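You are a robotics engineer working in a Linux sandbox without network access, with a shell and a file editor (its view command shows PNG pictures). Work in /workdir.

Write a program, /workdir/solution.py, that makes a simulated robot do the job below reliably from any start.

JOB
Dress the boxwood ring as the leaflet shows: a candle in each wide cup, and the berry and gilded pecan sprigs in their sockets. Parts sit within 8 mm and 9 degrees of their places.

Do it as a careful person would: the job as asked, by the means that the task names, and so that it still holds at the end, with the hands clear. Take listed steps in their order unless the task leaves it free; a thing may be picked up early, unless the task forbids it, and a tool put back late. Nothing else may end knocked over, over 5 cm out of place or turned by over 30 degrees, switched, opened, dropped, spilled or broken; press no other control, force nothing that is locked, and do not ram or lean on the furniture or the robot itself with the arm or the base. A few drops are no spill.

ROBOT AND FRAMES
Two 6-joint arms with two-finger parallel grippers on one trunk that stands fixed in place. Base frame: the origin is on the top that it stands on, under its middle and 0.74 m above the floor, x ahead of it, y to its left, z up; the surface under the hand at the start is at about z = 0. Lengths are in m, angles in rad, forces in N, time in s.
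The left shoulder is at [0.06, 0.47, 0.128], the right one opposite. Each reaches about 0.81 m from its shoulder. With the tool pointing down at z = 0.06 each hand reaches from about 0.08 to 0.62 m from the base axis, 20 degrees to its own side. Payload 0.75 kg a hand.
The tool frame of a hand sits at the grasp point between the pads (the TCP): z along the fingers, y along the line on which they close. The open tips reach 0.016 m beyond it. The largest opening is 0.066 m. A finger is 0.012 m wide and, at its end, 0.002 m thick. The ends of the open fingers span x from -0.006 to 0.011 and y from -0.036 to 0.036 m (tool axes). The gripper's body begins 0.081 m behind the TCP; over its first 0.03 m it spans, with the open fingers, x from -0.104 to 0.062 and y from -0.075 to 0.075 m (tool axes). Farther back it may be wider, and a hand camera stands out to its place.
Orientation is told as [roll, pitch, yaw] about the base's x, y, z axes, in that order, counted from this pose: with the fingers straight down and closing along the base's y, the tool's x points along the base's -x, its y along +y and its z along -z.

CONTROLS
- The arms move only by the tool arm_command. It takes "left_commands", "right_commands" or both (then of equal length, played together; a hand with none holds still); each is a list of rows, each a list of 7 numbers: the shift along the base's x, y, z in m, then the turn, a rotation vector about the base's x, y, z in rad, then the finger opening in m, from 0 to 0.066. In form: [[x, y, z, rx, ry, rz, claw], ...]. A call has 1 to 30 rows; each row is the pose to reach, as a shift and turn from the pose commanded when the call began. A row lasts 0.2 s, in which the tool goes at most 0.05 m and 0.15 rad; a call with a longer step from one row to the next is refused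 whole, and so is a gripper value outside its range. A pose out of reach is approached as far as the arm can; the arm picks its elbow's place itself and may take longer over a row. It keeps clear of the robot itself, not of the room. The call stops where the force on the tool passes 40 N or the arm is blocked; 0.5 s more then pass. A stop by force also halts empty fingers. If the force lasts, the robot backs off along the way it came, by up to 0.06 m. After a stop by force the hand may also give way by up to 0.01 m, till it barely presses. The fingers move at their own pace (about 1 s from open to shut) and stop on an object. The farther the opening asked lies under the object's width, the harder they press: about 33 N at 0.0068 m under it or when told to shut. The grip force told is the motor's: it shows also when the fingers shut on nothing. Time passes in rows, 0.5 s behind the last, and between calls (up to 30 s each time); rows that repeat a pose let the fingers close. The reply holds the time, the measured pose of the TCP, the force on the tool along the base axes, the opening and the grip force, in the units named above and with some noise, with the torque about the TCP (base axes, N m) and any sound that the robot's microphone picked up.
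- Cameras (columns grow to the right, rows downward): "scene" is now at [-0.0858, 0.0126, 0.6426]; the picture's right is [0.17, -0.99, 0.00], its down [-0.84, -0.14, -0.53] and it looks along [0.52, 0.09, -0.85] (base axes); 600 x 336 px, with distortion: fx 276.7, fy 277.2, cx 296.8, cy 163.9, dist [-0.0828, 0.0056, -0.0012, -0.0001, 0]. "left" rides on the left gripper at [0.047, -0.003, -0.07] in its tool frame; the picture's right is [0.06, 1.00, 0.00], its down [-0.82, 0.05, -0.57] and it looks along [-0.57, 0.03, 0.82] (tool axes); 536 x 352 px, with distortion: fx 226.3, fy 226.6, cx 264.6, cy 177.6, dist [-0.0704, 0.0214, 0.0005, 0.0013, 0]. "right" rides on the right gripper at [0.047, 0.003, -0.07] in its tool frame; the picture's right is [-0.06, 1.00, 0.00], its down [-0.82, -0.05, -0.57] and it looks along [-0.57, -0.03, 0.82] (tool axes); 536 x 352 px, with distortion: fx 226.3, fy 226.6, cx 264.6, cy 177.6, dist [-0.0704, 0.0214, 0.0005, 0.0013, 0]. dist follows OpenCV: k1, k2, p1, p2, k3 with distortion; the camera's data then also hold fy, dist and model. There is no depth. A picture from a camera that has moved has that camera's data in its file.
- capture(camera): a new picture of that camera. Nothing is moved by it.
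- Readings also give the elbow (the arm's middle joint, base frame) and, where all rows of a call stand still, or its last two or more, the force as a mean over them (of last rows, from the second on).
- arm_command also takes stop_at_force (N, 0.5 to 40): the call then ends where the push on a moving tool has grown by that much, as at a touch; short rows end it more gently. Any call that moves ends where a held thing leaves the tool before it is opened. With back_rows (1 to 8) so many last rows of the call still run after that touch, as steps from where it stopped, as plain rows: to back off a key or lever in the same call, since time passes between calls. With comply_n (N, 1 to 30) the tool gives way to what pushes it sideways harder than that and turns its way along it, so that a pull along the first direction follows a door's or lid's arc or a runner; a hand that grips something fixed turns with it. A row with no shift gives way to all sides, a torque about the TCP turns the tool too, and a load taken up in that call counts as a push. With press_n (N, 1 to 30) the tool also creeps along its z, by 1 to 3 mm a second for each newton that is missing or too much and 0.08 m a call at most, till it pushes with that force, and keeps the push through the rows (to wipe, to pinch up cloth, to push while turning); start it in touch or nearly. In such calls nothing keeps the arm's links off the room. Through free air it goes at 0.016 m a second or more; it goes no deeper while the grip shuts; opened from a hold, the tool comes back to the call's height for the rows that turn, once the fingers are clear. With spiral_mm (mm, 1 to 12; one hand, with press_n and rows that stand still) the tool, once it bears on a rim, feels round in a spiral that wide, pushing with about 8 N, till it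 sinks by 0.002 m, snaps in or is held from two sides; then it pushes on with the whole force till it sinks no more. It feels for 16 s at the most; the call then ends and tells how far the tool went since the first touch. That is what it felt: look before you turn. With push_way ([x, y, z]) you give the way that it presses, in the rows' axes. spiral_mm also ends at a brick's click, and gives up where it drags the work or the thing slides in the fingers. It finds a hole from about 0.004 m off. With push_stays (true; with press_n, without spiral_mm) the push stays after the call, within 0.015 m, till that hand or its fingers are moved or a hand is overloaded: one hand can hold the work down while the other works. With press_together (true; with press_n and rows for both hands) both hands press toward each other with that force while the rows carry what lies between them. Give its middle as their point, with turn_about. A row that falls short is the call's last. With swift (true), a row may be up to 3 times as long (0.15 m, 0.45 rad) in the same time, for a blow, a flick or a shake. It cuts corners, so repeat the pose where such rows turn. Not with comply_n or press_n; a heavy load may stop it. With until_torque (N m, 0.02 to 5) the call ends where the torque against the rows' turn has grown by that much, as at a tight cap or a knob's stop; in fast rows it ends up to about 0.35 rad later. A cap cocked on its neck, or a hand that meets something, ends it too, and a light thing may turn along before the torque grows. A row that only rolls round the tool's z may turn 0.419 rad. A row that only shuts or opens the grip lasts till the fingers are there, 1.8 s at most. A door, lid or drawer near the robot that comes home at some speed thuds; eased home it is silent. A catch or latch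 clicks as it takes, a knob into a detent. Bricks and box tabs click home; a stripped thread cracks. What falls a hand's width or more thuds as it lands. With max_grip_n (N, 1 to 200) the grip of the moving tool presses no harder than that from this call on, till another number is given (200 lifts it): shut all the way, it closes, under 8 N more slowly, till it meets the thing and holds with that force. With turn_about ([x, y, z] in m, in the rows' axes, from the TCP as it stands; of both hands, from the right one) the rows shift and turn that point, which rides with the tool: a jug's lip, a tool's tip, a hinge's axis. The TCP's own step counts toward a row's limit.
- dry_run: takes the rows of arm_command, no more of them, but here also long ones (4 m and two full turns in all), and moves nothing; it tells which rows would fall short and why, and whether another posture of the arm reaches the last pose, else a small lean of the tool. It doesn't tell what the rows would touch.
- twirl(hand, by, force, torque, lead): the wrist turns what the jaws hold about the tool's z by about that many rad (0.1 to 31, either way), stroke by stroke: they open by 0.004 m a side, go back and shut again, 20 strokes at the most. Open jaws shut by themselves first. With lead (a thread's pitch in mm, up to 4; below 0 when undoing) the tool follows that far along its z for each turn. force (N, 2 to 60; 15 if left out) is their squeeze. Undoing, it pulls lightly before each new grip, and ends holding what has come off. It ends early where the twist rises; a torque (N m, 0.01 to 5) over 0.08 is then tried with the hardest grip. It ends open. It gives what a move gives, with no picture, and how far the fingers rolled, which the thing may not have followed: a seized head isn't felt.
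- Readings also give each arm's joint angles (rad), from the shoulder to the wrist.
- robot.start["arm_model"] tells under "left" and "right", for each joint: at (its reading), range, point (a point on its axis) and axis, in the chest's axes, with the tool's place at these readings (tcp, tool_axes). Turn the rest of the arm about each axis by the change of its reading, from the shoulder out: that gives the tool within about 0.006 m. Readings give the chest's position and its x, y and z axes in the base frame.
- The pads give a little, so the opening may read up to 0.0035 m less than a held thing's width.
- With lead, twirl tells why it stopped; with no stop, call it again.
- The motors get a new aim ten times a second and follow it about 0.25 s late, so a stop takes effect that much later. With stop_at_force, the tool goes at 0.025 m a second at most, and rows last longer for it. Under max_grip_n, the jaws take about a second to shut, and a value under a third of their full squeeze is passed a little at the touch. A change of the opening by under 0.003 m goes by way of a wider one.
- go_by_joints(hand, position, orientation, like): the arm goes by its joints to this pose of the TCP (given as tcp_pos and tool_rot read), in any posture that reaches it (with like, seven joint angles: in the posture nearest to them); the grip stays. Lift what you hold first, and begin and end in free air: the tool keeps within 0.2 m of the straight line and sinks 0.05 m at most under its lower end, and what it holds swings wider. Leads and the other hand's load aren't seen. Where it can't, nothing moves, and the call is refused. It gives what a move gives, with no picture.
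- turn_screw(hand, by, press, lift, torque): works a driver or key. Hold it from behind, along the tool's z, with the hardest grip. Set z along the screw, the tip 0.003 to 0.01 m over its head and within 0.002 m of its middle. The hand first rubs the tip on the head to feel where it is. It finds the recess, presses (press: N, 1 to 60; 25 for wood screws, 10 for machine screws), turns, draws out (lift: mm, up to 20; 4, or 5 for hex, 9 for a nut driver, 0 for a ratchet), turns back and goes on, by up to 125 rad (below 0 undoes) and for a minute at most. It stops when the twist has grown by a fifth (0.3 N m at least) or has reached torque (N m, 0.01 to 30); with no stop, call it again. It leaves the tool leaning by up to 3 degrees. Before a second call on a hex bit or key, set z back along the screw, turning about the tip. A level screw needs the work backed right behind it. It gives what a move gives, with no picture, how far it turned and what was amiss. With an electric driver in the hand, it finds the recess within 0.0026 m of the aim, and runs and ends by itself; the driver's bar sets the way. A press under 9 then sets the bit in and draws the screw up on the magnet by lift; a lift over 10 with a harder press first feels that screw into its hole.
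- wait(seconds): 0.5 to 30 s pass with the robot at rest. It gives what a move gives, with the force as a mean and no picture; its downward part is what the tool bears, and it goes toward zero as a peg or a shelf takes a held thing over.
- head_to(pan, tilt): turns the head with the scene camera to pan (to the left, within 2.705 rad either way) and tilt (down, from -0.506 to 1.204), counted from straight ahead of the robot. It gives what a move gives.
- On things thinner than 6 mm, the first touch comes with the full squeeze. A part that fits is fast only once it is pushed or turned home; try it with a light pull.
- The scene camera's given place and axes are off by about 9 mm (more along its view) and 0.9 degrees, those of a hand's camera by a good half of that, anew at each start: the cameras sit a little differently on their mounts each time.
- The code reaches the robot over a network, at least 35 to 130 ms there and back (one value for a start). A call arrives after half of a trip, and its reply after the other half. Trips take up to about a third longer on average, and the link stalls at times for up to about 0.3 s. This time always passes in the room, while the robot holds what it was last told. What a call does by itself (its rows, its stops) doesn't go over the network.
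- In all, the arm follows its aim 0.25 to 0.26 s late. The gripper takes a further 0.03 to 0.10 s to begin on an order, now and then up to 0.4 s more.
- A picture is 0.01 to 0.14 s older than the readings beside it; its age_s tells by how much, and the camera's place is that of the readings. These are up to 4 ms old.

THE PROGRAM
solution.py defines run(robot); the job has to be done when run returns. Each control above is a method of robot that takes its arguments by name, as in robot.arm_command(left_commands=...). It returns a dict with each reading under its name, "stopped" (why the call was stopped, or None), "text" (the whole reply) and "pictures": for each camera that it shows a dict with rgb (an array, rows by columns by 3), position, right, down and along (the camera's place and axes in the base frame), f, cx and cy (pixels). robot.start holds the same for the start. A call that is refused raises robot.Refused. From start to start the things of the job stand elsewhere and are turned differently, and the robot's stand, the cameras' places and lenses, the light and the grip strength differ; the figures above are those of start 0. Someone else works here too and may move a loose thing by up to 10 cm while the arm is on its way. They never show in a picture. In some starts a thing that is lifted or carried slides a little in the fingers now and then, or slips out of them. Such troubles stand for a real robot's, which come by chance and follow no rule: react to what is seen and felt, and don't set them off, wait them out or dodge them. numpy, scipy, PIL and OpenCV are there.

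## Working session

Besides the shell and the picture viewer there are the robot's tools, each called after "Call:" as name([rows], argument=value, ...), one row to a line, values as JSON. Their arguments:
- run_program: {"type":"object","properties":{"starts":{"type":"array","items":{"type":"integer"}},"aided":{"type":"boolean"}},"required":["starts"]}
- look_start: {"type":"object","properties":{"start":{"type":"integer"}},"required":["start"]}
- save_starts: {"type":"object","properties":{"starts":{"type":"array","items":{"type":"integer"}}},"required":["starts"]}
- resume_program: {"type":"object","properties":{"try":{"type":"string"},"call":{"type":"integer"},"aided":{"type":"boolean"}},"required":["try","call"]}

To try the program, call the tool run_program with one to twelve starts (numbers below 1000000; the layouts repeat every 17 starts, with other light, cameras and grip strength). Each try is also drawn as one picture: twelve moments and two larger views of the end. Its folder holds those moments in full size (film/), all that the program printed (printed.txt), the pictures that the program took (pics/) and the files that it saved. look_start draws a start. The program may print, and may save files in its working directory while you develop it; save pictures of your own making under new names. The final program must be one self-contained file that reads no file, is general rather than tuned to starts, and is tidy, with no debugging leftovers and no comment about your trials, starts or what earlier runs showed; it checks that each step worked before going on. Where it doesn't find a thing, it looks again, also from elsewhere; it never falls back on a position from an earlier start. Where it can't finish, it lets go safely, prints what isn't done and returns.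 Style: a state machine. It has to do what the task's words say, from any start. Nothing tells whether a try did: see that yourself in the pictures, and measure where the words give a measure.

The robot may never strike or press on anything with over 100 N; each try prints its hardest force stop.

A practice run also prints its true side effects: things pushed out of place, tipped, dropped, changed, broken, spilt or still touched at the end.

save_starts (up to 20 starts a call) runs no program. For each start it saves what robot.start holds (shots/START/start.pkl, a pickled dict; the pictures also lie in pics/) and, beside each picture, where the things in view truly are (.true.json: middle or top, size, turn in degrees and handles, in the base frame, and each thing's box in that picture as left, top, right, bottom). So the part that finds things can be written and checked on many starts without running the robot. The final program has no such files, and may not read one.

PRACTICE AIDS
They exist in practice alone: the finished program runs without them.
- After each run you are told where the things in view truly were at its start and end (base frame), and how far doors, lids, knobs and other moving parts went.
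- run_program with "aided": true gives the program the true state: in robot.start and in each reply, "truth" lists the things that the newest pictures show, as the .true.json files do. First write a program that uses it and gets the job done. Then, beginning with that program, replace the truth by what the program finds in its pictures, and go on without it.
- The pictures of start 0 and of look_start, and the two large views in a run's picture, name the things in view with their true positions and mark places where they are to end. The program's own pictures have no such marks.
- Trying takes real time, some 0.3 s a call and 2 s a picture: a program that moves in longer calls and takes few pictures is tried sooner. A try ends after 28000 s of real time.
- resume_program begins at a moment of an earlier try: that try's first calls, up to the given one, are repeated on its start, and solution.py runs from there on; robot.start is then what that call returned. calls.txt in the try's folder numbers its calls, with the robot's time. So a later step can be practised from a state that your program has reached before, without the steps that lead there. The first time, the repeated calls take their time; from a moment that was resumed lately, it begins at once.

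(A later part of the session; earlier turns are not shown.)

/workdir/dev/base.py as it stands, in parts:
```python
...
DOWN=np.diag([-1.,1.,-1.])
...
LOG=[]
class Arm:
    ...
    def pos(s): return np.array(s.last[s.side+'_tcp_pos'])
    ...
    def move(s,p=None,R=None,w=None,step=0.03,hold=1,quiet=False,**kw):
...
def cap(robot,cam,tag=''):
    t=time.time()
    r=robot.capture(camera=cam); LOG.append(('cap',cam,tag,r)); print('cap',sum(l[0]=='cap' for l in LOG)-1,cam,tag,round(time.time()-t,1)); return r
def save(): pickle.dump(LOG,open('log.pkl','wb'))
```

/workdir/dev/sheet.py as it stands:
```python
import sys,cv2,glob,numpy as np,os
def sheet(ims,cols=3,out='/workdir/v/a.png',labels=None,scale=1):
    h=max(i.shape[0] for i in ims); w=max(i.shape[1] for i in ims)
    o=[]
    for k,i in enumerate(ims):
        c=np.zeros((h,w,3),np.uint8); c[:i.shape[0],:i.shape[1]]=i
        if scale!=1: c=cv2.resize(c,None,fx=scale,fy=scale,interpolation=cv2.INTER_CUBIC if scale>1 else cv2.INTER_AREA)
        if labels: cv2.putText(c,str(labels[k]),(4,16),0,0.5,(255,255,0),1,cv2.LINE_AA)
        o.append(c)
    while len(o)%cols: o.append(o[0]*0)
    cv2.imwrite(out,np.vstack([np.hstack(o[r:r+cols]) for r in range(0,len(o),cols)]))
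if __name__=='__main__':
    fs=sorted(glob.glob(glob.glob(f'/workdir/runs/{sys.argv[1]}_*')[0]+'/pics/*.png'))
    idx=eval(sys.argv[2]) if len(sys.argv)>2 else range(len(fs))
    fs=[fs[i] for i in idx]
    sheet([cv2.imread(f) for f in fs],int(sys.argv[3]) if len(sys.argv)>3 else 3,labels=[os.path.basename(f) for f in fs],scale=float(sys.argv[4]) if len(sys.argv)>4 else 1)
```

View /workdir/runs/005_start7/film.png

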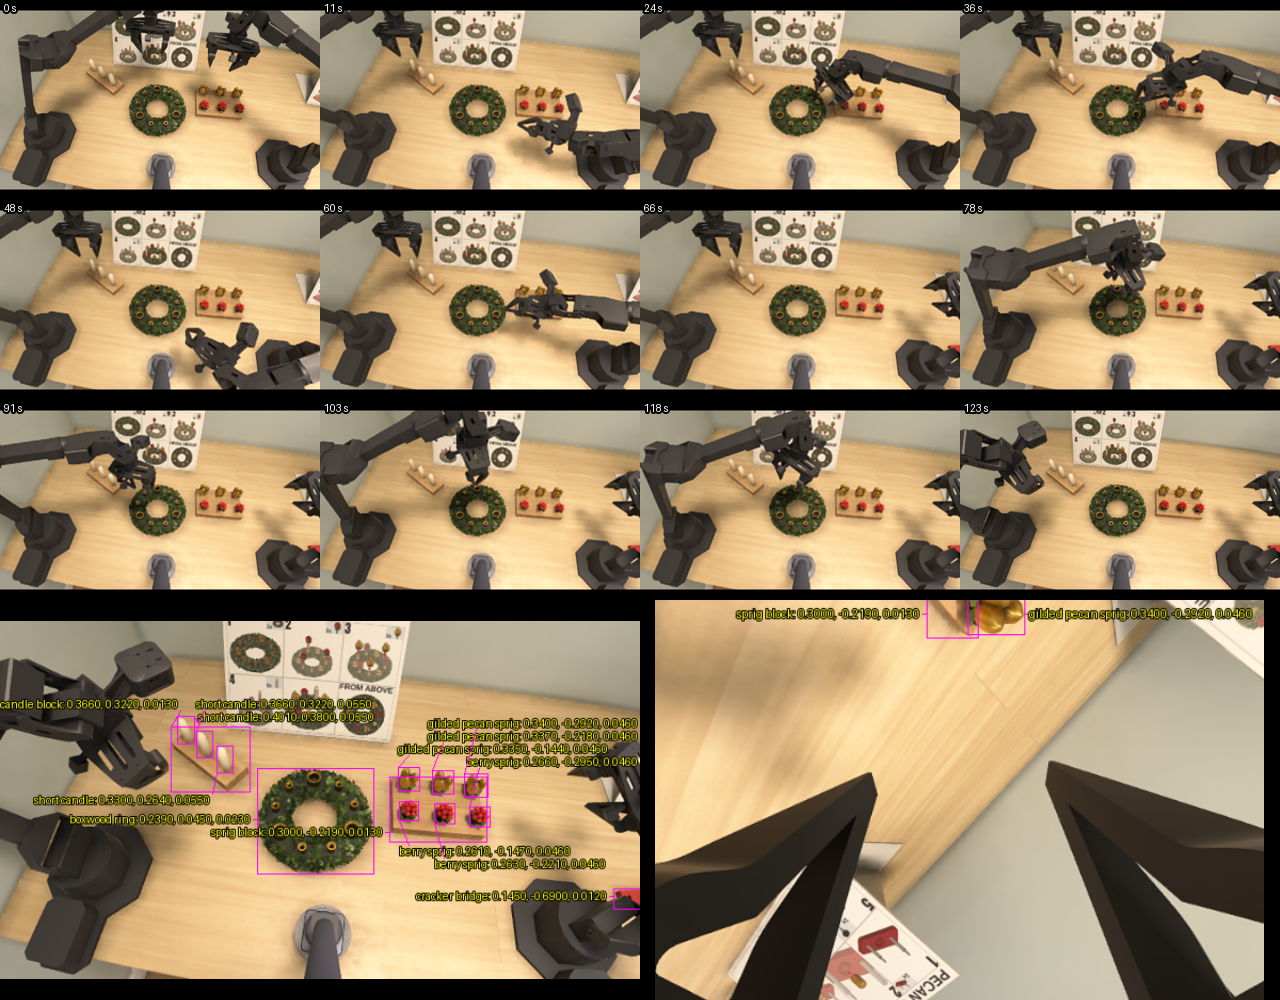

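```bash
cd /workdir; python3 -c "
import pickle,numpy as np
for s in (7,2,13):
  L=pickle.load(open(f'runs/005_start{s}/log.pkl','rb'))
  for l in L:
    if l[0]=='move':
        t=[x for x in l[5]['text'].split('\n') if ('out of reach' in x and s==7) or 'leant' in x or 'so far' in x]
        if t: print(l[1],l[5][l[1]+'_joint angles'],l[5][l[1]+'_elbow'],[x[-150:] for x in t])
"
cat > dev/kin0.py <<'EOF'
import pickle,numpy as np
from scipy.spatial.transform import Rotation as Rot
np.set_printoptions(precision=4,suppress=True,linewidth=150)
for s in (0,6):
  m=pickle.load(open(f'shots/{s}/start.pkl','rb'))['arm_model']
  for side in m:
    a=m[side]; P=np.array(a['point']);A=np.array(a['axis']); tcp=np.array(a['tcp']); R=np.array(a['tool_axes']).T
    for j in range(7):
        if j==2: continue
        r=Rot.from_rotvec(-A[j]/np.linalg.norm(A[j])*a['at'][j]).as_matrix()
        P[j+1:]=(P[j+1:]-P[j])@r.T+P[j]; A[j+1:]=A[j+1:]@r.T; tcp=r@(tcp-P[j])+P[j]; R=r@R
    if s==0: print(side); print(np.hstack([P,A]))
    print(tcp,R.ravel())
EOF
python3 dev/kin0.py
```

```text
right [1.213, 0.85, 0.0, 0.241, -0.005, 2.056, 1.204] [0.1531, -0.2219, 0.281] ['right hand out of reach, approached as far as the arm can: row 8 (row 8: the arm is stretched; short by 0.018 m and 0.0 rad)']
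right [1.213, 0.853, 0.0, 0.236, -0.005, 2.059, 1.204] [0.1529, -0.2209, 0.28] ['right hand out of reach, approached as far as the arm can: row 1 (row 1: the arm is stretched; short by 0.014 m and 0.105 rad)']
left [1.164, 0.824, 0.0, 0.347, 0.045, 2.194, 0.585] [0.163, 0.231, 0.2881] ['left hand out of reach, approached as far as the arm can: row 3 (row 3: joint 5 at its end (1 is at the shoulder); short by 0.01 m and 0.087 rad)']
left [1.325, 0.707, 0.0, 0.386, -0.106, 2.192, -0.066] [0.118, 0.2368, 0.3171] ['left hand out of reach, approached as far as the arm can: row 1 (row 1: joint 5 at its end (1 is at the shoulder); short by 0.011 m and 0.105 rad)']
left [1.23, 0.618, 0.0, 0.478, -0.038, 2.187, 0.318] [0.134, 0.2601, 0.3381] ['left hand out of reach, approached as far as the arm can: row 7 (row 7: joint 5 at its end (1 is at the shoulder); short by 0.015 m and 0.087 rad)']
left [1.457, -0.56, 0.0, 1.92, -0.48, 1.637, 0.691] [0.0479, 0.578, 0.414] ['the left upper arm leant on something, up to 38 N', 'hardest press of base, trunk or arm so far: 35 N', 'stops so far: 1']
left [1.33, -0.564, 0.0, 1.99, -0.415, 1.363, 0.098] [0.0339, 0.5769, 0.413] ['the left upper arm leant on something, up to 52 N', 'hardest press of base, trunk or arm so far: 47 N', 'stops so far: 1']
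left [1.457, -0.394, 0.0, 1.862, -0.391, 1.332, 0.278] [0.0531, 0.53, 0.4278] ['the left upper arm leant on something, up to 33 N', 'hardest press of base, trunk or arm so far: 32 N', 'stops so far: 1']
left
[[ 0.06    0.47   -0.048   0.      0.     -1.    ]
 [ 0.06    0.47    0.      0.0001  1.      0.    ]
 [ 0.06    0.47    0.      0.      0.      0.    ]
 [ 0.1196  0.47    0.3     0.0001  1.     -0.    ]
 [ 0.1195  0.47    0.5001 -0.     -0.0001 -1.    ]
 [ 0.1196  0.47    0.6     0.0001  1.     -0.    ]
 [ 0.1196  0.47    0.7048 -0.0001 -0.     -1.    ]]
[0.1195 0.47   0.7997] [ 1.      0.0009 -0.0007 -0.0009  1.      0.      0.0008 -0.      1.    ]
right
[[ 0.06   -0.47   -0.048   0.      0.      1.    ]
 [ 0.06   -0.47    0.     -0.      1.      0.    ]
 [ 0.06   -0.47    0.      0.      0.      0.    ]
 [ 0.1195 -0.47    0.3001 -0.      1.      0.    ]
 [ 0.1196 -0.47    0.5001 -0.      0.0001  1.    ]
 [ 0.1196 -0.4699  0.6001 -0.      1.      0.    ]
 [ 0.1195 -0.47    0.7048 -0.      0.      1.    ]]
[ 0.1195 -0.47    0.7998] [ 1.     -0.0008 -0.0008  0.0008  1.      0.      0.0009  0.      1.    ]
[0.1196 0.47   0.7998] [ 1.      0.0009 -0.0007 -0.0009  1.      0.0001  0.0007  0.      1.    ]
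[ 0.1194 -0.47    0.7997] [ 1.     -0.0006 -0.0008  0.0006  1.      0.0001  0.0008 -0.0001  1.    ]
```

```bash
cd /workdir; python3 -c "
import cv2, numpy as np
a=cv2.imread('runs/004_start4/pics/009_right.png')[40:352,90:420]
b=cv2.imread('runs/004_start4/pics/029_left.png')[0:312,120:450]
cv2.imwrite('v/a.png',cv2.resize(np.hstack([a,b]),None,fx=2.7,fy=2.7,interpolation=cv2.INTER_CUBIC))
"
```

```text
(no output)
```

View /workdir/v/a.png

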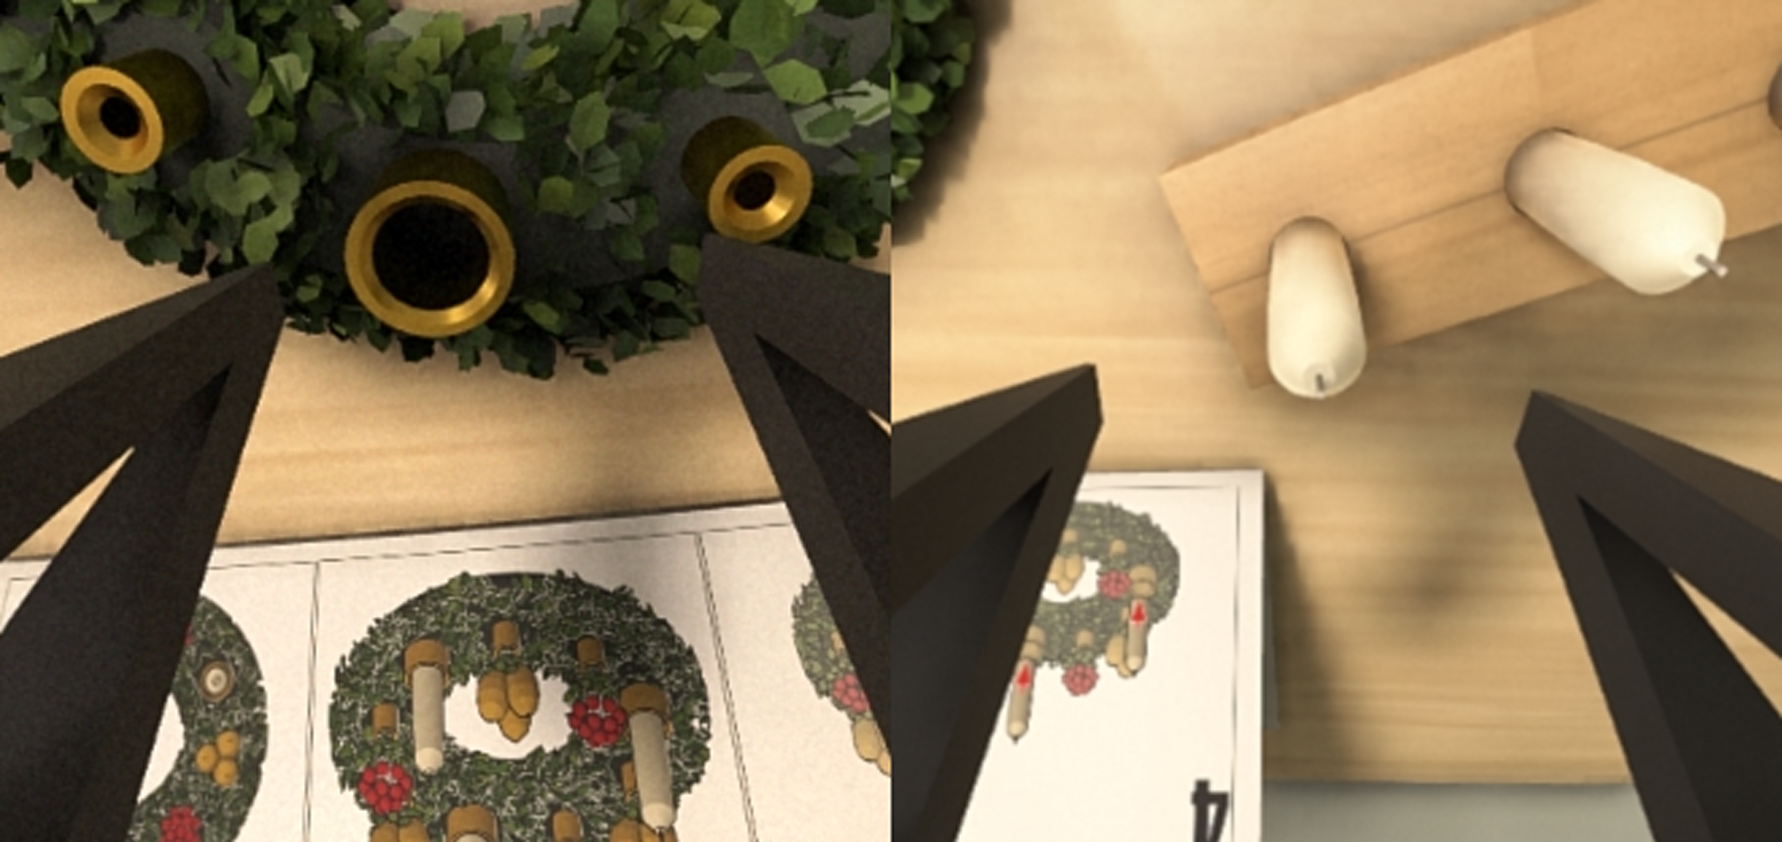

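```bash
cd /workdir; cat > dev/geo.py <<'EOF'
import numpy as np, cv2, pickle
from scipy.spatial.transform import Rotation as Rot
from scipy.optimize import least_squares
from scipy import ndimage as ndi
np.set_printoptions(precision=4,suppress=True,linewidth=170)
def rv(v): return cv2.Rodrigues(np.asarray(v,float))[0]
def lg(R): return Rot.from_matrix(R).as_rotvec()
class Cam:
    def __init__(s,p):
        s.rgb=p['rgb']; s.p=np.array(p['position'],float)
        s.R=Rot.from_matrix(np.column_stack([p['right'],p['down'],p['along']])).as_matrix()
        s.f=np.array([p['f'],p['fy']]); s.c=np.array([p['cx'],p['cy']]); s.d=np.array(p['dist'],float)
        s.K=np.array([[p['f'],0,p['cx']],[0,p['fy'],p['cy']],[0,0,1.]])
    def at(s,p,R):
        import copy; c=copy.copy(s); c.p=p; c.R=R; return c
    def proj(s,P):
        q=(np.asarray(P)-s.p)@s.R; z=np.maximum(q[...,2],1e-3); x=np.clip(q[...,0]/z,-2,2); y=np.clip(q[...,1]/z,-2,2)
        k1,k2,p1,p2,k3=s.d; r=x*x+y*y; g=1+r*(k1+r*(k2+r*k3))
        return np.stack([x*g+2*p1*x*y+p2*(r+2*x*x),y*g+p1*(r+2*y*y)+2*p2*x*y],-1)*s.f+s.c
    def ray(s,uv):
        uv=np.asarray(uv,float); n=cv2.undistortPointsIter(uv.reshape(-1,1,2),s.K,s.d,None,None,(3,30,1e-8)).reshape(-1,2)
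        d=np.column_stack([n,np.ones(len(n))])@s.R.T; d/=np.linalg.norm(d,axis=1)[:,None]
        return d.reshape(uv.shape[:-1]+(3,))
    def plane(s,uv,z):
        d=s.ray(uv); return s.p+d*((z-s.p[2])/d[...,2])[...,None]
def samp(im,uv,border=np.nan):
    uv=np.asarray(uv,np.float32); sh=uv.shape[:-1]; m=uv.reshape(-1,sh[-1],2)
    o=cv2.remap(im,m,None,cv2.INTER_LINEAR,borderMode=cv2.BORDER_CONSTANT,borderValue=(border,)*3)
    return o.reshape(sh+im.shape[2:])
def warm(rgb):
    f=rgb.astype(np.float32); return np.clip(2*f[...,0]-f[...,1],0,255)
AX={'left':[(0,0,-1),(0,1,0),(0,1,0),(0,0,-1),(0,1,0),(0,0,-1)],'right':[(0,0,1),(0,1,0),(0,1,0),(0,0,1),(0,1,0),(0,0,1)]}
LINK=np.array([(0,0,0),(0.05955,0,0.3),(0,0,0.2),(0,0,0.1),(0,0,0.1048),(0,0,0.095)])
def fk(side,q,full=False):
    p=np.array([0.06,0.47 if side=='left' else -0.47,0.128]); R=np.eye(3); P=[];A=[]
    for a,l,t in zip(AX[side],LINK,q):
        P.append(p);A.append(R@np.array(a,float)); R=R@rv(np.array(a)*t); p=p+R@l
    return (p,R,np.array(P),np.array(A)) if full else (p,R)
def joints(r,side): return np.delete(r[side+'_joint angles'],2)
EOF
cat > dev/ring0.py <<'EOF'
from geo import *
from sheet import sheet
def templ(ro,ri,res):
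    n=int((ro+0.004)/res); y,x=np.mgrid[-n:n+1,-n:n+1]*res; r=np.hypot(x,y)
    return (np.clip((ro-r)/res+.5,0,1)*np.clip((r-ri)/res+.5,0,1)).astype(np.float32)
RO=[0.0165,0.009,0.009]*3
def cups(c,yaw,Rr=0.08,z=(0.046,0.046)):
    a=yaw+np.arange(9)*np.radians(40); return np.column_stack([c[0]+Rr*np.cos(a),c[1]+Rr*np.sin(a),[z[0],z[1],z[1]]*3])
def detect(cam,c,yaw):
    W=warm(cam.rgb); res=0.001; n=170
    C=cups(c,yaw)
    for it in range(3):
        gx,gy=np.mgrid[-n:n+1,-n:n+1]*res
        top=samp(W,cam.proj(np.stack([gx+c[0],gy+c[1],gx*0+0.046],-1)),0)
        M=[]
        for ro,ri in((0.0165,0.0115),(0.009,0.004)):
            t=templ(ro,ri,res); k=len(t)//2
            M.append(np.pad(cv2.matchTemplate(top+np.random.randn(*top.shape).astype(np.float32)*8,t,cv2.TM_CCOEFF_NORMED),k))
        w=7 if it==0 else 4
        D=[ndi.maximum_filter(np.clip(m-0.35,0,1),2*w+1) for m in M]
        ij=np.round((C[:,:2]-c[:2])/res).astype(int)+n; S=50
        sc=sum(D[k%3>0][i-S:i+S+1,j-S:j+S+1] for k,(i,j) in enumerate(ij)); sc=ndi.gaussian_filter(sc,2)
        o=np.array(np.unravel_index(sc.argmax(),sc.shape))-S
        obs={}
        for k,(i,j) in enumerate(ij+o):
            m=M[k%3>0][i-w-2:i+w+3,j-w-2:j+w+3]; a=np.array(np.unravel_index(m.argmax(),m.shape))-w-2
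            if m.max()>0.55: obs[k]=cam.proj(np.r_[(np.array([i,j])+a-n)*res+c[:2],0.046])
        if len(obs)<5: return None
        ks=list(obs); U=np.array([obs[k] for k in ks]); c0=cam
        r=least_squares(lambda x:np.r_[(c0.at(c0.p+x[:3],rv(x[3:])@c0.R).proj(C[ks])-U).ravel(),x[:3]/0.03,x[3:]/0.1],np.zeros(6),loss='soft_l1')
        cam=c0.at(c0.p+r.x[:3],rv(r.x[3:])@c0.R)
    # edges
    E={}
    a=np.linspace(0,2*np.pi,40,endpoint=False); u=np.column_stack([np.cos(a),np.sin(a),0*a])
    for k in ks:
        cc=cam.plane(obs[k],0.046); t=np.linspace(-0.003,0.003,31)
        P=cc+u[:,None]*(RO[k]+t)[None,:,None]; v=samp(W,cam.proj(P)); g=-ndi.gaussian_filter1d(v,2,axis=1,order=1)
        ok=np.isfinite(g).all(1); g=np.nan_to_num(g); i=g.argmax(1); ok&=(i>1)&(i<29)&(g.max(1)>4)
        E[k]=cam.proj(P[np.arange(40),i])[ok]
    return cam,E
if __name__=='__main__':
    out=[];ims=[]
    for s in (2,7,13):
        L=pickle.load(open(f'/workdir/runs/005_start{s}/log.pkl','rb'))
        t=[t for t in L[0][1]['truth'] if t['name']=='boxwood ring'][0]; c=np.array(t['centre']); yaw=np.radians(t['yaw']+90)
        for l in L:
            if l[0]=='move': last=l[5]
            if l[0]=='cap' and l[2]=='ring':
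                cam=Cam(l[3]['pictures'][l[1]]); r=detect(cam,c,yaw)
                if r is None: continue
                im=cam.rgb[...,::-1].copy()
                for k,e in r[1].items():
                    for p in e: im[int(p[1]+.5)%352,int(p[0]+.5)%536]=(255,0,255)
                ims.append(im); cam.rgb=None; r[0].rgb=None
                out.append(dict(s=s,side=l[1],read=last,cam0=cam,cam=r[0],E=r[1],c=c,yaw=yaw))
    pickle.dump(out,open('/workdir/dev/ringobs.pkl','wb')); print(len(out))
    sheet(ims[::10][:9])
EOF
cd dev; python3 ring0.py; cat > ring1.py <<'EOF'
from geo import *
from ring0 import cups
O=pickle.load(open('ringobs.pkl','rb'))
O=[o for o in O if len(o['E'])>=7]
print(len(O))
# ring shape: free cups, free cameras (scale fixed by radius prior)
def res(x,show=False):
    out=[]; d=x[:27].reshape(9,3); ro=x[27:29]
    for i,o in enumerate(O):
        y=x[29+6*i:35+6*i]; cam=o['cam'].at(o['cam'].p+y[:3],rv(y[3:])@o['cam'].R)
        C=cups(o['c'],o['yaw'])+d@rv([0,0,o['yaw']]).T
        for k,e in o['rays'].items():
            D=e@cam.R.T; t=(C[k,2]-cam.p[2])/D[:,2]; P=cam.p+D*t[:,None]
            out.append((np.linalg.norm(P-C[k],axis=1)-ro[int(k%3>0)])/t*226)
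    return np.r_[np.concatenate(out),d.ravel()/0.005]
for o in O: o['rays']={k:o['cam'].ray(e)@o['cam'].R for k,e in o['E'].items() if len(e)>10}
O=O[:40]
x=np.zeros(29+6*len(O)); x[27:29]=0.0165,0.009
r=least_squares(res,x,loss='soft_l1',f_scale=0.3,x_scale='jac',max_nfev=30)
C=cups([0,0],0)+r.x[:27].reshape(9,3)
print(np.column_stack([np.hypot(C[:,0],C[:,1]),np.degrees(np.arctan2(C[:,1],C[:,0])),C[:,2]]),r.x[27:29],np.median(abs(r.fun)))
EOF
time python3 ring1.py
```

```text
72
45
[[   0.08     -0.0657    0.0454]
 [   0.0801   40.0165    0.0461]
 [   0.08     80.0514    0.0465]
 [   0.08    120.0698    0.0461]
 [   0.0799  160.035     0.0467]
 [   0.0799 -160.0146    0.0463]
 [   0.08   -120.0194    0.0457]
 [   0.08    -80.0489    0.0456]
 [   0.08    -40.0237    0.0456]] [0.0149 0.0082] 0.12594433323750487
real	0m12.145s
user	0m14.599s
sys	0m0.176s
```

View /workdir/v/a.png

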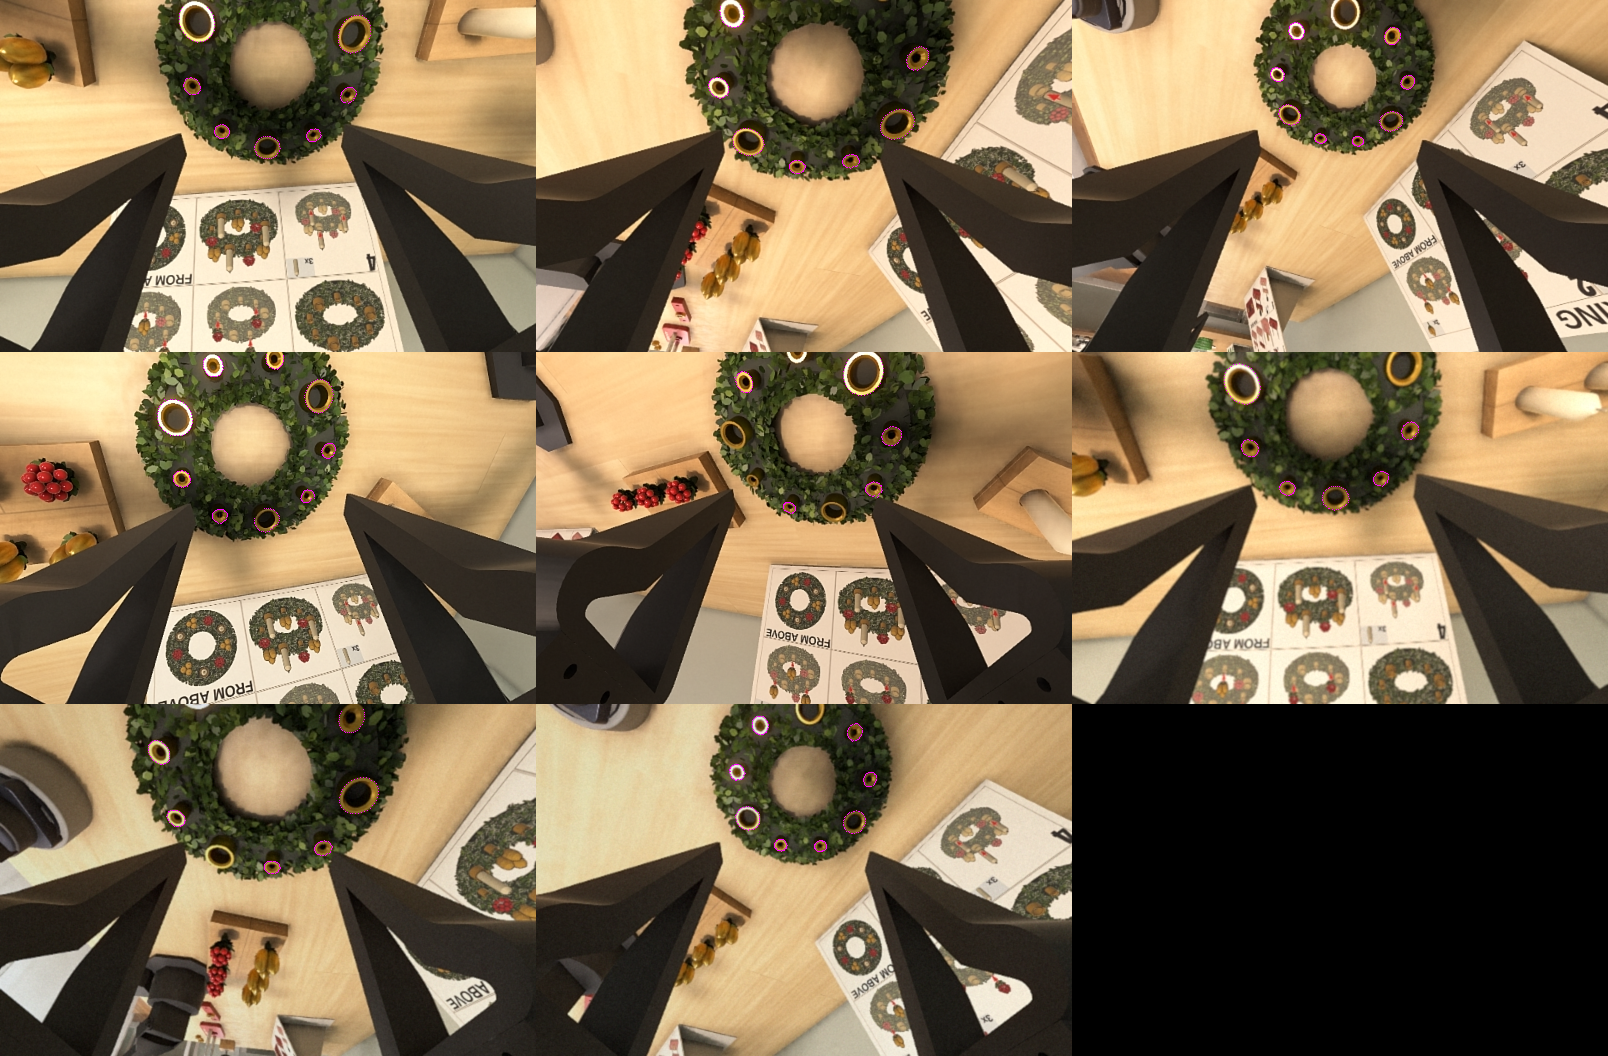

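```bash
cd /workdir/dev; cat > ring2.py <<'EOF'
from geo import *
import ring0, json
from ring0 import cups,detect
ring0.RO[:]=[0.015,0.0082,0.0082]*3
rs=[]
for s in range(17):
    d=pickle.load(open(f'../shots/{s}/start.pkl','rb')); cam=Cam(d['pictures']['scene'])
    t=json.load(open(f'../shots/{s}/pics/000_scene.true.json'))['things'][0]
    r=detect(cam,np.array(t['centre']),np.radians(t['yaw']+90))
    if r is None: print(s,None); continue
    P=np.array([cam.plane(r[0].proj(p),0.046) for p in cups(np.array(t['centre']),np.radians(t['yaw']+90))])
    rs.append(np.linalg.norm(P-P.mean(0),axis=1).mean()); print(s,len(r[1]),round(rs[-1],4),P.mean(0)[:2]-t['centre'][:2])
print(np.mean(rs),np.std(rs))
EOF
python3 ring2.py
```

```text
0 8 0.086 [-0.0124  0.0099]
1 8 0.0875 [ 0.0124 -0.0047]
2 8 0.0845 [-0.0113  0.0038]
3 8 0.0857 [-0.0029 -0.0051]
4 8 0.0854 [-0.0103  0.0044]
5 8 0.0849 [-0.0022  0.0083]
6 8 0.0837 [-0.0041 -0.0034]
7 8 0.0829 [0.0031 0.0133]
8 8 0.0845 [0.0001 0.0063]
9 8 0.0846 [-0.0071  0.0042]
10 9 0.0862 [ 0.0031 -0.0135]
11 8 0.0823 [0.0032 0.0027]
12 9 0.0875 [0.0016 0.0017]
13 8 0.0888 [0.0103 0.0128]
14 9 0.0851 [ 0.0032 -0.0035]
15 8 0.0862 [-0.0032 -0.0051]
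16 8 0.0876 [0.0014 0.0033]
0.08550402140889189 0.001681544681922144
```

```bash
cd /workdir/dev; sed -i 's/Rr=0.08,/Rr=0.085,/; s/^RO=.*/RO=[0.0158,0.0087,0.0087]*3/; s/((0.0165,0.0115),(0.009,0.004))/((0.0158,0.0115),(0.0087,0.004))/' ring0.py; python3 ring0.py; cat > ring3.py <<'EOF'
from geo import *
from ring0 import cups,RO
O=pickle.load(open('ringobs.pkl','rb'))
for o in O:
    rays={k:o['cam'].ray(e)@o['cam'].R for k,e in o['E'].items() if len(e)>10}; C=cups(o['c'],o['yaw'])
    def res(y):
        cam=o['cam'].at(o['cam'].p+y[:3],rv(y[3:6])@o['cam'].R); out=[]
        for k,e in rays.items():
            D=e@cam.R.T; t=(C[k,2]-cam.p[2])/D[:,2]; P=cam.p+D*t[:,None]
            out.append((np.linalg.norm(P-C[k],axis=1)-RO[k])/t*226-y[6])
        return np.concatenate(out)
    r=least_squares(res,np.zeros(7),loss='soft_l1',f_scale=0.3,x_scale='jac'); y=r.x
    o['p']=o['cam'].p+y[:3]; o['R']=rv(y[3:6])@o['cam'].R
    o['cov']=np.linalg.inv(r.jac.T@r.jac)[:6,:6]*0.3**2*4; o['med']=np.median(abs(r.fun))
    q=joints(o['read'],o['side']); o['q']=q; p,R=fk(o['side'],q)
    if o['s']==7: print(o['s'],o['side'][0],len(rays),q.round(2),((o['p']-o['cam0'].p)*1e3).round(1),np.degrees(lg(o['R']@o['cam0'].R.T)).round(1),round(o['med'],2),(np.sqrt(np.diag(o['cov']))[:3]*1e3).round(1),((p-o['read'][o['side']+'_tcp_pos'])*1e3).round(1))
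    o['mount']=(R.T@(o['cam0'].p-p),R.T@o['cam0'].R)
for s in (2,7,13):
  for side in('left','right'):
    M=[o['mount'] for o in O if o['s']==s and o['side']==side]
    if M: print(s,side,len(M),np.mean([m[0] for m in M],0),np.mean([lg(m[1]) for m in M],0))
pickle.dump(O,open('ringpose.pkl','wb'))
EOF
python3 ring3.py
```

```text
79
7 r 7 [ 1.21  0.85  0.24 -0.    2.06  1.2 ] [-13.9  10.8   0.2] [ 4.5 -0.6 -2.1] 0.1 [0.9 1.4 0.4] [0.  0.3 0.7]
7 r 6 [ 1.24  0.29  1.36 -0.11  1.36  1.63] [-14.7  10.3   0.4] [ 4.8  0.1 -2.3] 0.11 [0.7 0.9 0.7] [-0.1  0.4  0.3]
7 r 6 [ 1.3  -0.36  2.02  0.01  0.8   0.87] [-17.1   5.    1.9] [ 5.3  1.5 -2.2] 0.14 [1.  0.9 1. ] [-0.1  0.2  0.7]
7 r 8 [1.16 0.28 1.2  0.1  1.45 1.04] [-15.5   7.3  -0. ] [ 4.7 -0.2 -2.9] 0.13 [0.9 1.  0.6] [ 0.6 -0.2 -0.8]
7 r 7 [1.17 0.34 1.38 0.12 1.29 0.99] [-14.5   7.9  -0.5] [ 4.3 -0.3 -3.4] 0.11 [0.4 0.4 0.3] [0.4 0.1 0.6]
7 r 9 [1.13 0.44 1.16 0.27 1.5  0.61] [-14.8   6.   -1.8] [ 3.9 -0.4 -3.9] 0.14 [0.5 0.5 0.3] [ 0.1  0.2 -0.1]
7 r 7 [1.32 0.59 0.91 0.   1.66 0.75] [-15.6   5.   -3.2] [ 4.7  0.2 -2.6] 0.15 [0.5 0.5 0.4] [-0.1 -0.   0.1]
7 r 9 [1.09 0.5  0.9  0.22 1.66 0.94] [-14.8   7.4  -0.2] [ 4.  -0.5 -3.5] 0.12 [0.9 0.9 0.4] [-0.4  0.3  0.3]
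7 l 8 [ 1.26  0.35  1.24 -0.11  1.56  0.86] [-7.5  5.1  7.4] [-1.2  3.5 -1.3] 0.13 [0.6 0.8 0.3] [-0.6 -0.  -0. ]
7 l 6 [ 1.39 -0.08  1.82 -0.28  1.1   0.99] [-11.1   6.6   3.7] [ 0.1  2.7 -0.5] 0.12 [0.7 0.6 0.6] [-0.7 -0.  -0.1]
7 l 9 [1.   0.43 0.92 0.23 1.86 1.16] [-3.5  4.8 13.3] [-3.1  2.7 -2.2] 0.11 [1.6 1.6 0.3] [ 0.1  0.3 -0.5]
7 l 9 [ 1.28  0.46  0.9  -0.12  1.87  0.31] [-4.   8.1  6.6] [-1.3  3.7 -2.3] 0.12 [1.  1.1 0.4] [0.1 0.3 0. ]
7 l 7 [ 1.18  0.29  1.34  0.    1.48 -0.06] [-3.8  9.7  6.1] [-2.   3.2 -1.1] 0.12 [0.9 0.6 0.3] [0.4 0.4 0.3]
7 l 7 [ 1.05  0.27  1.42  0.18  1.4  -0.57] [-0.6 11.3  4.9] [-3.   2.8 -0.7] 0.15 [0.7 0.5 0.4] [ 0.   0.1 -0.5]
7 l 8 [1.02 0.85 0.47 0.24 2.12 0.91] [ 0.6  6.9 13.1] [-3.4  3.4 -2.2] 0.11 [0.9 0.7 0.2] [-0.2  0.  -0.2]
7 l 9 [ 1.21  0.45  0.98 -0.02  1.78  0.79] [-5.9  5.7  9. ] [-1.8  3.4 -2. ] 0.12 [0.9 0.9 0.3] [-0.4 -0.2 -0.2]
7 l 9 [1.16 0.82 0.35 0.04 2.19 0.58] [-1.5  8.1 10. ] [-2.4  3.4 -2.9] 0.12 [1.2 1.1 0.2] [ 0.1  0.1 -0.3]
7 l 8 [ 1.15 -0.04  1.74  0.03  1.13  0.83] [-9.1  5.4  8.1] [-1.5  2.4 -0.6] 0.11 [0.5 0.7 0.5] [-0.3 -0.  -0.2]
7 l 9 [ 1.34 -0.04  1.6  -0.22  1.36  1.35] [-11.4   2.5   5.9] [ 0.   3.  -1.3] 0.13 [0.8 0.9 0.6] [ 0.   0.7 -0.2]
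7 l 9 [ 1.32  0.71  0.39 -0.11  2.19 -0.07] [1.7 9.1 6.2] [-1.2  3.8 -3.3] 0.12 [1.5 1.5 0.6] [-0.2  0.2  0.1]
7 l 9 [ 1.32  0.71  0.39 -0.11  2.19 -0.07] [1.8 9.5 6.2] [-1.3  3.8 -3.3] 0.12 [1.5 1.5 0.6] [-0.1  0.3  0.1]
7 l 6 [ 1.5   0.08  1.51 -0.36  1.58  1.22] [-12.1   4.1   4.2] [ 0.9  3.8 -1.3] 0.11 [0.9 0.9 0.8] [-0.1 -0.1  0.4]
7 l 9 [ 1.24  0.32  0.89 -0.03  1.89  0.14] [-4.3  8.6  6.3] [-1.4  3.  -2.9] 0.13 [1.7 1.7 0.7] [-0.3 -0.1 -0.3]
7 l 9 [1.13 0.19 1.12 0.04 1.79 0.48] [-8.   7.1  8.4] [-2.   2.7 -2.4] 0.13 [1.5 1.5 0.8] [0.  0.  0.3]
7 l 7 [ 1.63  0.03  1.31 -0.46  1.77  1.03] [-12.6   5.6   2. ] [ 1.5  3.3 -2.2] 0.13 [1.3 1.3 1.1] [-0.2  0.1 -0. ]
7 l 9 [ 1.23  0.62  0.48 -0.04  2.19  0.32] [-2.1  7.4  7.8] [-1.5  3.3 -3.3] 0.13 [1.7 1.8 0.5] [-0.3  0.2 -0. ]
7 l 7 [ 1.71 -0.21  1.57 -0.51  1.5   0.58] [-12.8  10.6  -2.1] [ 1.7  2.2 -1.9] 0.12 [1.4 1.4 1.5] [-0.2 -0.  -0.8]
7 l 8 [ 1.2   0.42  0.96 -0.    1.95  0.62] [-5.6  5.7  9.5] [-2.   3.6 -2.2] 0.14 [1.3 1.2 0.5] [-0.2 -0.1 -0.2]
7 l 5 [ 1.53 -0.22  1.72 -0.32  1.25  0.26] [-9.5 11.4 -0.6] [ 0.4  2.4 -1.5] 0.16 [1.7 1.3 1.4] [ 0.2  0.3 -0.4]
2 left 18 [ 0.0474 -0.0025 -0.0707] [-0.4906 -0.462   1.458 ]
2 right 7 [ 0.0479  0.0024 -0.0707] [-0.4686 -0.4986  1.5745]
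7 left 21 [ 0.0468 -0.0028 -0.0708] [-0.4908 -0.4616  1.4593]
7 right 8 [ 0.0476  0.0038 -0.0703] [-0.4692 -0.4984  1.5763]
13 left 18 [ 0.0473 -0.0029 -0.0705] [-0.4906 -0.4625  1.4582]
13 right 7 [ 0.0469  0.0026 -0.0706] [-0.469  -0.4991  1.5748]
```

```bash
cd /workdir/dev; cat > kin1.py <<'EOF'
from geo import *
O=pickle.load(open('ringpose.pkl','rb'))
MASS=[0.0,0.8,0.35,0.4,0.15,0.6]
def torque(side,q):
    p,R,P,A=fk(side,q,True); Q=np.vstack([P,p]); com=(Q[:-1]+Q[1:])/2; com[5]=P[5]
    return np.array([sum(A[j]@np.cross(com[k]-P[j],[0,0,-9.81*MASS[k]]) for k in range(j,6)) for j in range(6)])
for s in (2,7,13):
  for side in('left','right'):
    M=[o for o in O if o['s']==s and o['side']==side]
    for o in M: o['tau']=torque(side,o['q']); o['W']=np.linalg.cholesky(np.linalg.inv(o['cov']+np.diag([.0005**2]*3+[.002**2]*3))).T
    def err(x,o):
        p,R=fk(side,o['q']+x[:6]+x[12:18]*o['tau']); cp=p+R@(o['mount'][0]+x[6:9]); cR=R@rv(x[9:12])@o['mount'][1]
        return np.r_[o['p']-cp,lg(o['R']@cR.T)]
    sig=np.r_[[0.03]*6,[0.003]*3,[0.006]*3,[0.01]*6]
    r=least_squares(lambda x:np.r_[np.concatenate([o['W']@err(x,o) for o in M]),x/sig],np.zeros(18),x_scale=sig)
    E=np.array([err(r.x,o) for o in M]); sd=np.sqrt(np.diag(np.linalg.inv(r.jac.T@r.jac)))
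    print(s,side,'off',np.degrees(r.x[:6]).round(1),'mount',(r.x[6:9]*1e3).round(1),np.degrees(r.x[9:12]).round(1),'sag',np.degrees(r.x[12:]).round(2),'res',(E[:,:3].std(0)*1e3).round(1),np.degrees(E[:,3:].std(0)).round(2))
    print('    sd',np.degrees(sd[:6]).round(1),(sd[6:9]*1e3).round(1),np.degrees(sd[12:]).round(2))
EOF
python3 kin1.py
```

```text
2 left off [-0.1 -0.4  0.   0.5  0.1 -4.1] mount [-0.9 -1.4  4.4] [-0.1 -0.5  0.2] sag [-0.    0.03  0.01  0.25  0.1   0.  ] res [0.6 0.6 0.2] [0.11 0.12 0.04]
    sd [0.1 0.2 0.7 0.1 0.1 0.3] [0.4 0.5 0.6] [0.57 0.02 0.16 0.24 0.33 0.57]
2 right off [ 1.5 -1.1  0.4 -0.6 -3.2 -1. ] mount [-1.2 -2.7  4.1] [-0.6 -0.7 -0. ] sag [0.   0.08 0.02 0.26 0.17 0.  ] res [0.5 1.1 0.2] [0.14 0.13 0.04]
    sd [0.1 0.4 1.2 0.1 0.2 0.4] [0.8 0.8 1.3] [0.57 0.05 0.29 0.45 0.5  0.57]
7 left off [-1.3 -0.6  1.5  4.1 -0.1 -2.7] mount [ 8.5 -2.3 -7. ] [-0.1 -0.6  0.1] sag [-0.    0.05 -0.24  0.51  0.42  0.  ] res [1.2 1.2 0.4] [0.24 0.19 0.04]
    sd [0.1 0.2 0.7 0.1 0.1 0.3] [0.4 0.5 0.5] [0.57 0.02 0.18 0.2  0.26 0.57]
7 right off [ 1.  -2.1  0.7  1.2 -4.5  3.4] mount [ 6.7 -1.7  2.7] [-0.3 -0.5  0.2] sag [-0.    0.15  0.25  0.82  0.1   0.  ] res [1.4 1.1 0.6] [0.19 0.21 0.05]
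    sd [0.1 0.3 1.1 0.1 0.2 0.4] [0.8 0.8 1.2] [0.57 0.03 0.26 0.43 0.36 0.57]
13 left off [ 1.6  0.2 -0.8 -2.7 -1.8  1.8] mount [ 6.1  1.5 -4.2] [-0.3 -0.  -0.1] sag [-0.    0.01  0.11  0.2   0.16  0.  ] res [1.  1.2 0.4] [0.24 0.2  0.05]
    sd [0.1 0.2 0.7 0.1 0.1 0.3] [0.4 0.5 0.6] [0.57 0.02 0.18 0.24 0.33 0.57]
13 right off [ 1.3 -0.5 -0.1 -0.6 -3.3  2.1] mount [-3.6 -0.4  1.6] [-0.3  0.1  0.1] sag [0.   0.01 0.14 0.3  0.1  0.  ] res [0.6 0.5 0.4] [0.06 0.17 0.05]
    sd [0.1 0.4 1.1 0.1 0.2 0.4] [0.8 0.8 1.3] [0.57 0.05 0.28 0.45 0.5  0.57]
```

```bash
cd /workdir; cat >> dev/geo.py <<'EOF'
def ik(side,p,R,near=None):
    sg=-1 if side=='left' else 1
    w=p-R[:,2]*0.1998-np.array([0.06,-0.47*sg,0.128]); az=np.arctan2(w[1],w[0]); r=np.hypot(w[0],w[1]); d=np.linalg.norm(w)
    a=np.hypot(0.05955,0.3); b=0.3; k=np.arctan2(0.05955,0.3)
    if d>=a+b: return None
    q2=np.arctan2(r,w[2])-np.arccos((a*a+d*d-b*b)/(2*a*d))-k; q3=np.pi-np.arccos((a*a+b*b-d*d)/(2*a*b))+k
    M=(rv([0,0,az])@rv([0,q2+q3,0])).T@R
    return np.array([az*sg,q2,q3,np.arctan2(M[1,2],M[0,2])*sg,np.arccos(np.clip(M[2,2],-1,1)),np.arctan2(M[2,1],-M[2,0])*sg])
def lean(az,t): return rv([0,0,az])@rv([0,-t,0])@np.diag([-1.,1,-1])
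EOF
cat dev/geo.py dev/base.py - > solution.py <<'EOF'
def run(robot):
    L=Arm(robot,'left'); R=Arm(robot,'right')
    LOG.append(('start',robot.start))
    rng=np.random.default_rng(1)
    try:
        print(robot.dry_run(right_commands=[[0,0,0,0,0,0,0.066]])['text'])
        for A,p,az in((L,[0.36,0.33,0.25],-0.4),(R,[0.33,-0.25,0.22],0.6)):
            Rm=lean(az,0.5)
            r=robot.go_by_joints(hand=A.side,position=p,orientation=list(Rot.from_matrix(Rm@DOWN).as_euler('xyz')))
            A.p=np.array(p); A.R=Rm; A.last=r; print(A.pos()-p, r['time_s'],[x for x in r['text'].split('\n') if '_' not in x and 'chest' not in x])
        for A,p,az in((R,[0.3,-0.25,0.2],0.6),(R,[0.25,0.08,0.18],1.2),(R,[0.33,-0.35,0.22],0.6),(L,[0.25,0.0,0.18],-0.7)):
            A.move(p,lean(az,0.5),quiet=True); q0=ik(A.side,A.p,A.R); q=q0.copy()
            for k in range(3): A.move(hold=4,quiet=True)
            for k in range(22):
                q=q0+0.7*(q-q0)+rng.normal(size=6)*np.array([0.012,0.015,0.02,0.02,0.02,0.02]); A.move(*fk(A.side,q),quiet=True,hold=k%2*2,step=0.01)
            if p[1]==-0.35:
                for w in (0.066,0.05,0.035,0.02,0.005): A.move(w=w,hold=4,quiet=True); cap(robot,'right','fing')
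    finally: save()
EOF
```

```text
(no output)
```

Call:
run_program(starts=[4,11])

```text
start 4: the program ran to its end; ended at 137 s after 117 calls; force stops 0; side effects: none; picture: runs/006_start4/film.png
truly, at the start (base frame, m): boxwood ring middle [0.241, 0.004, 0.023], turned -102.0 degrees; berry sprig middle [0.236, -0.241, 0.046], turned -86.0 degrees; berry sprig middle [0.241, -0.315, 0.046], turned -86.0 degrees; berry sprig middle [0.246, -0.389, 0.046], turned -86.0 degrees; gilded pecan sprig middle [0.309, -0.236, 0.046], turned -86.0 degrees; gilded pecan sprig middle [0.315, -0.31, 0.046], turned -86.0 degrees; gilded pecan sprig middle [0.32, -0.383, 0.046], turned -86.0 degrees; short candle middle [0.292, 0.337, 0.055], turned -68.0 degrees; short candle middle [0.317, 0.274, 0.055], turned -68.0 degrees; short candle middle [0.342, 0.21, 0.055], turned -68.0 degrees; sprig block middle [0.278, -0.312, 0.013], turned -86.0 degrees; candle block middle [0.317, 0.274, 0.013], turned -68.0 degrees; candle ring leaflet middle [0.542, -0.007, 0.133], turned -87.0 degrees
truly, at the end (base frame, m): boxwood ring middle [0.241, 0.004, 0.023], turned -102.0 degrees; berry sprig middle [0.236, -0.241, 0.046], turned -86.0 degrees; berry sprig middle [0.241, -0.315, 0.046], turned -86.0 degrees; berry sprig middle [0.246, -0.389, 0.046], turned -86.0 degrees; gilded pecan sprig middle [0.309, -0.236, 0.046], turned -86.0 degrees; gilded pecan sprig middle [0.315, -0.31, 0.046], turned -86.0 degrees; gilded pecan sprig middle [0.32, -0.383, 0.046], turned -86.0 degrees; short candle middle [0.292, 0.337, 0.055], turned -68.0 degrees; short candle middle [0.317, 0.274, 0.055], turned -68.0 degrees; short candle middle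 [0.342, 0.21, 0.055], turned -68.0 degrees; sprig block middle [0.278, -0.312, 0.013], turned -86.0 degrees; candle ring leaflet middle [0.542, -0.007, 0.133], turned -87.0 degrees; candle block middle [0.317, 0.274, 0.013], turned -68.0 degrees
every row is in reach
[ 0.0011  0.0012 -0.0071] 1.4 ['head pan, tilt: [-0.192, 1.166]']
[ 0.0006 -0.0007 -0.007 ] 3.0 ['head pan, tilt: [-0.192, 1.166]']
cap 0 right fing 0.8
cap 1 right fing 0.9
cap 2 right fing 1.2
cap 3 right fing 1.2
cap 4 right fing 0.9

start 11: the program ran to its end; ended at 137 s after 117 calls; force stops 0; side effects: none; picture: runs/006_start11/film.png
truly, at the start (base frame, m): boxwood ring middle [0.228, -0.014, 0.023], turned -100.0 degrees; berry sprig middle [0.251, -0.251, 0.046], turned -68.0 degrees; berry sprig middle [0.279, -0.319, 0.046], turned -68.0 degrees; berry sprig middle [0.307, -0.388, 0.046], turned -68.0 degrees; gilded pecan sprig middle [0.319, -0.223, 0.046], turned -68.0 degrees; gilded pecan sprig middle [0.347, -0.291, 0.046], turned -68.0 degrees; gilded pecan sprig middle [0.376, -0.36, 0.046], turned -68.0 degrees; short candle middle [0.156, 0.319, 0.055], turned -86.0 degrees; short candle middle [0.161, 0.251, 0.055], turned -86.0 degrees; short candle middle [0.166, 0.183, 0.055], turned -86.0 degrees; sprig block middle [0.313, -0.305, 0.013], turned -68.0 degrees; candle block middle [0.161, 0.251, 0.013], turned -86.0 degrees
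truly, at the end (base frame, m): boxwood ring middle [0.228, -0.014, 0.023], turned -100.0 degrees; berry sprig middle [0.251, -0.251, 0.046], turned -68.0 degrees; berry sprig middle [0.279, -0.319, 0.046], turned -68.0 degrees; berry sprig middle [0.307, -0.388, 0.046], turned -68.0 degrees; gilded pecan sprig middle [0.319, -0.223, 0.046], turned -68.0 degrees; gilded pecan sprig middle [0.347, -0.291, 0.046], turned -68.0 degrees; gilded pecan sprig middle [0.376, -0.36, 0.046], turned -68.0 degrees; short candle middle [0.156, 0.319, 0.055], turned -86.0 degrees; short candle middle [0.161, 0.251, 0.055], turned -86.0 degrees; short candle middle [0.166, 0.183, 0.055], turned -86.0 degrees; sprig block middle [0.313, -0.305, 0.013], turned -68.0 degrees; candle block middle [0.161, 0.251, 0.013], turned -86.0 degrees; candle ring leaflet middle [0.552, 0.05, 0.133], turned -95.0 degrees
every row is in reach
[ 0.001   0.0009 -0.0065] 1.3 ['head pan, tilt: [0.143, 0.976]']
[ 0.0008 -0.0013 -0.0073] 3.1 ['head pan, tilt: [0.143, 0.976]']
cap 0 right fing 1.0
cap 1 right fing 0.9
cap 2 right fing 1.6
cap 3 right fing 0.9
cap 4 right fing 0.9
```

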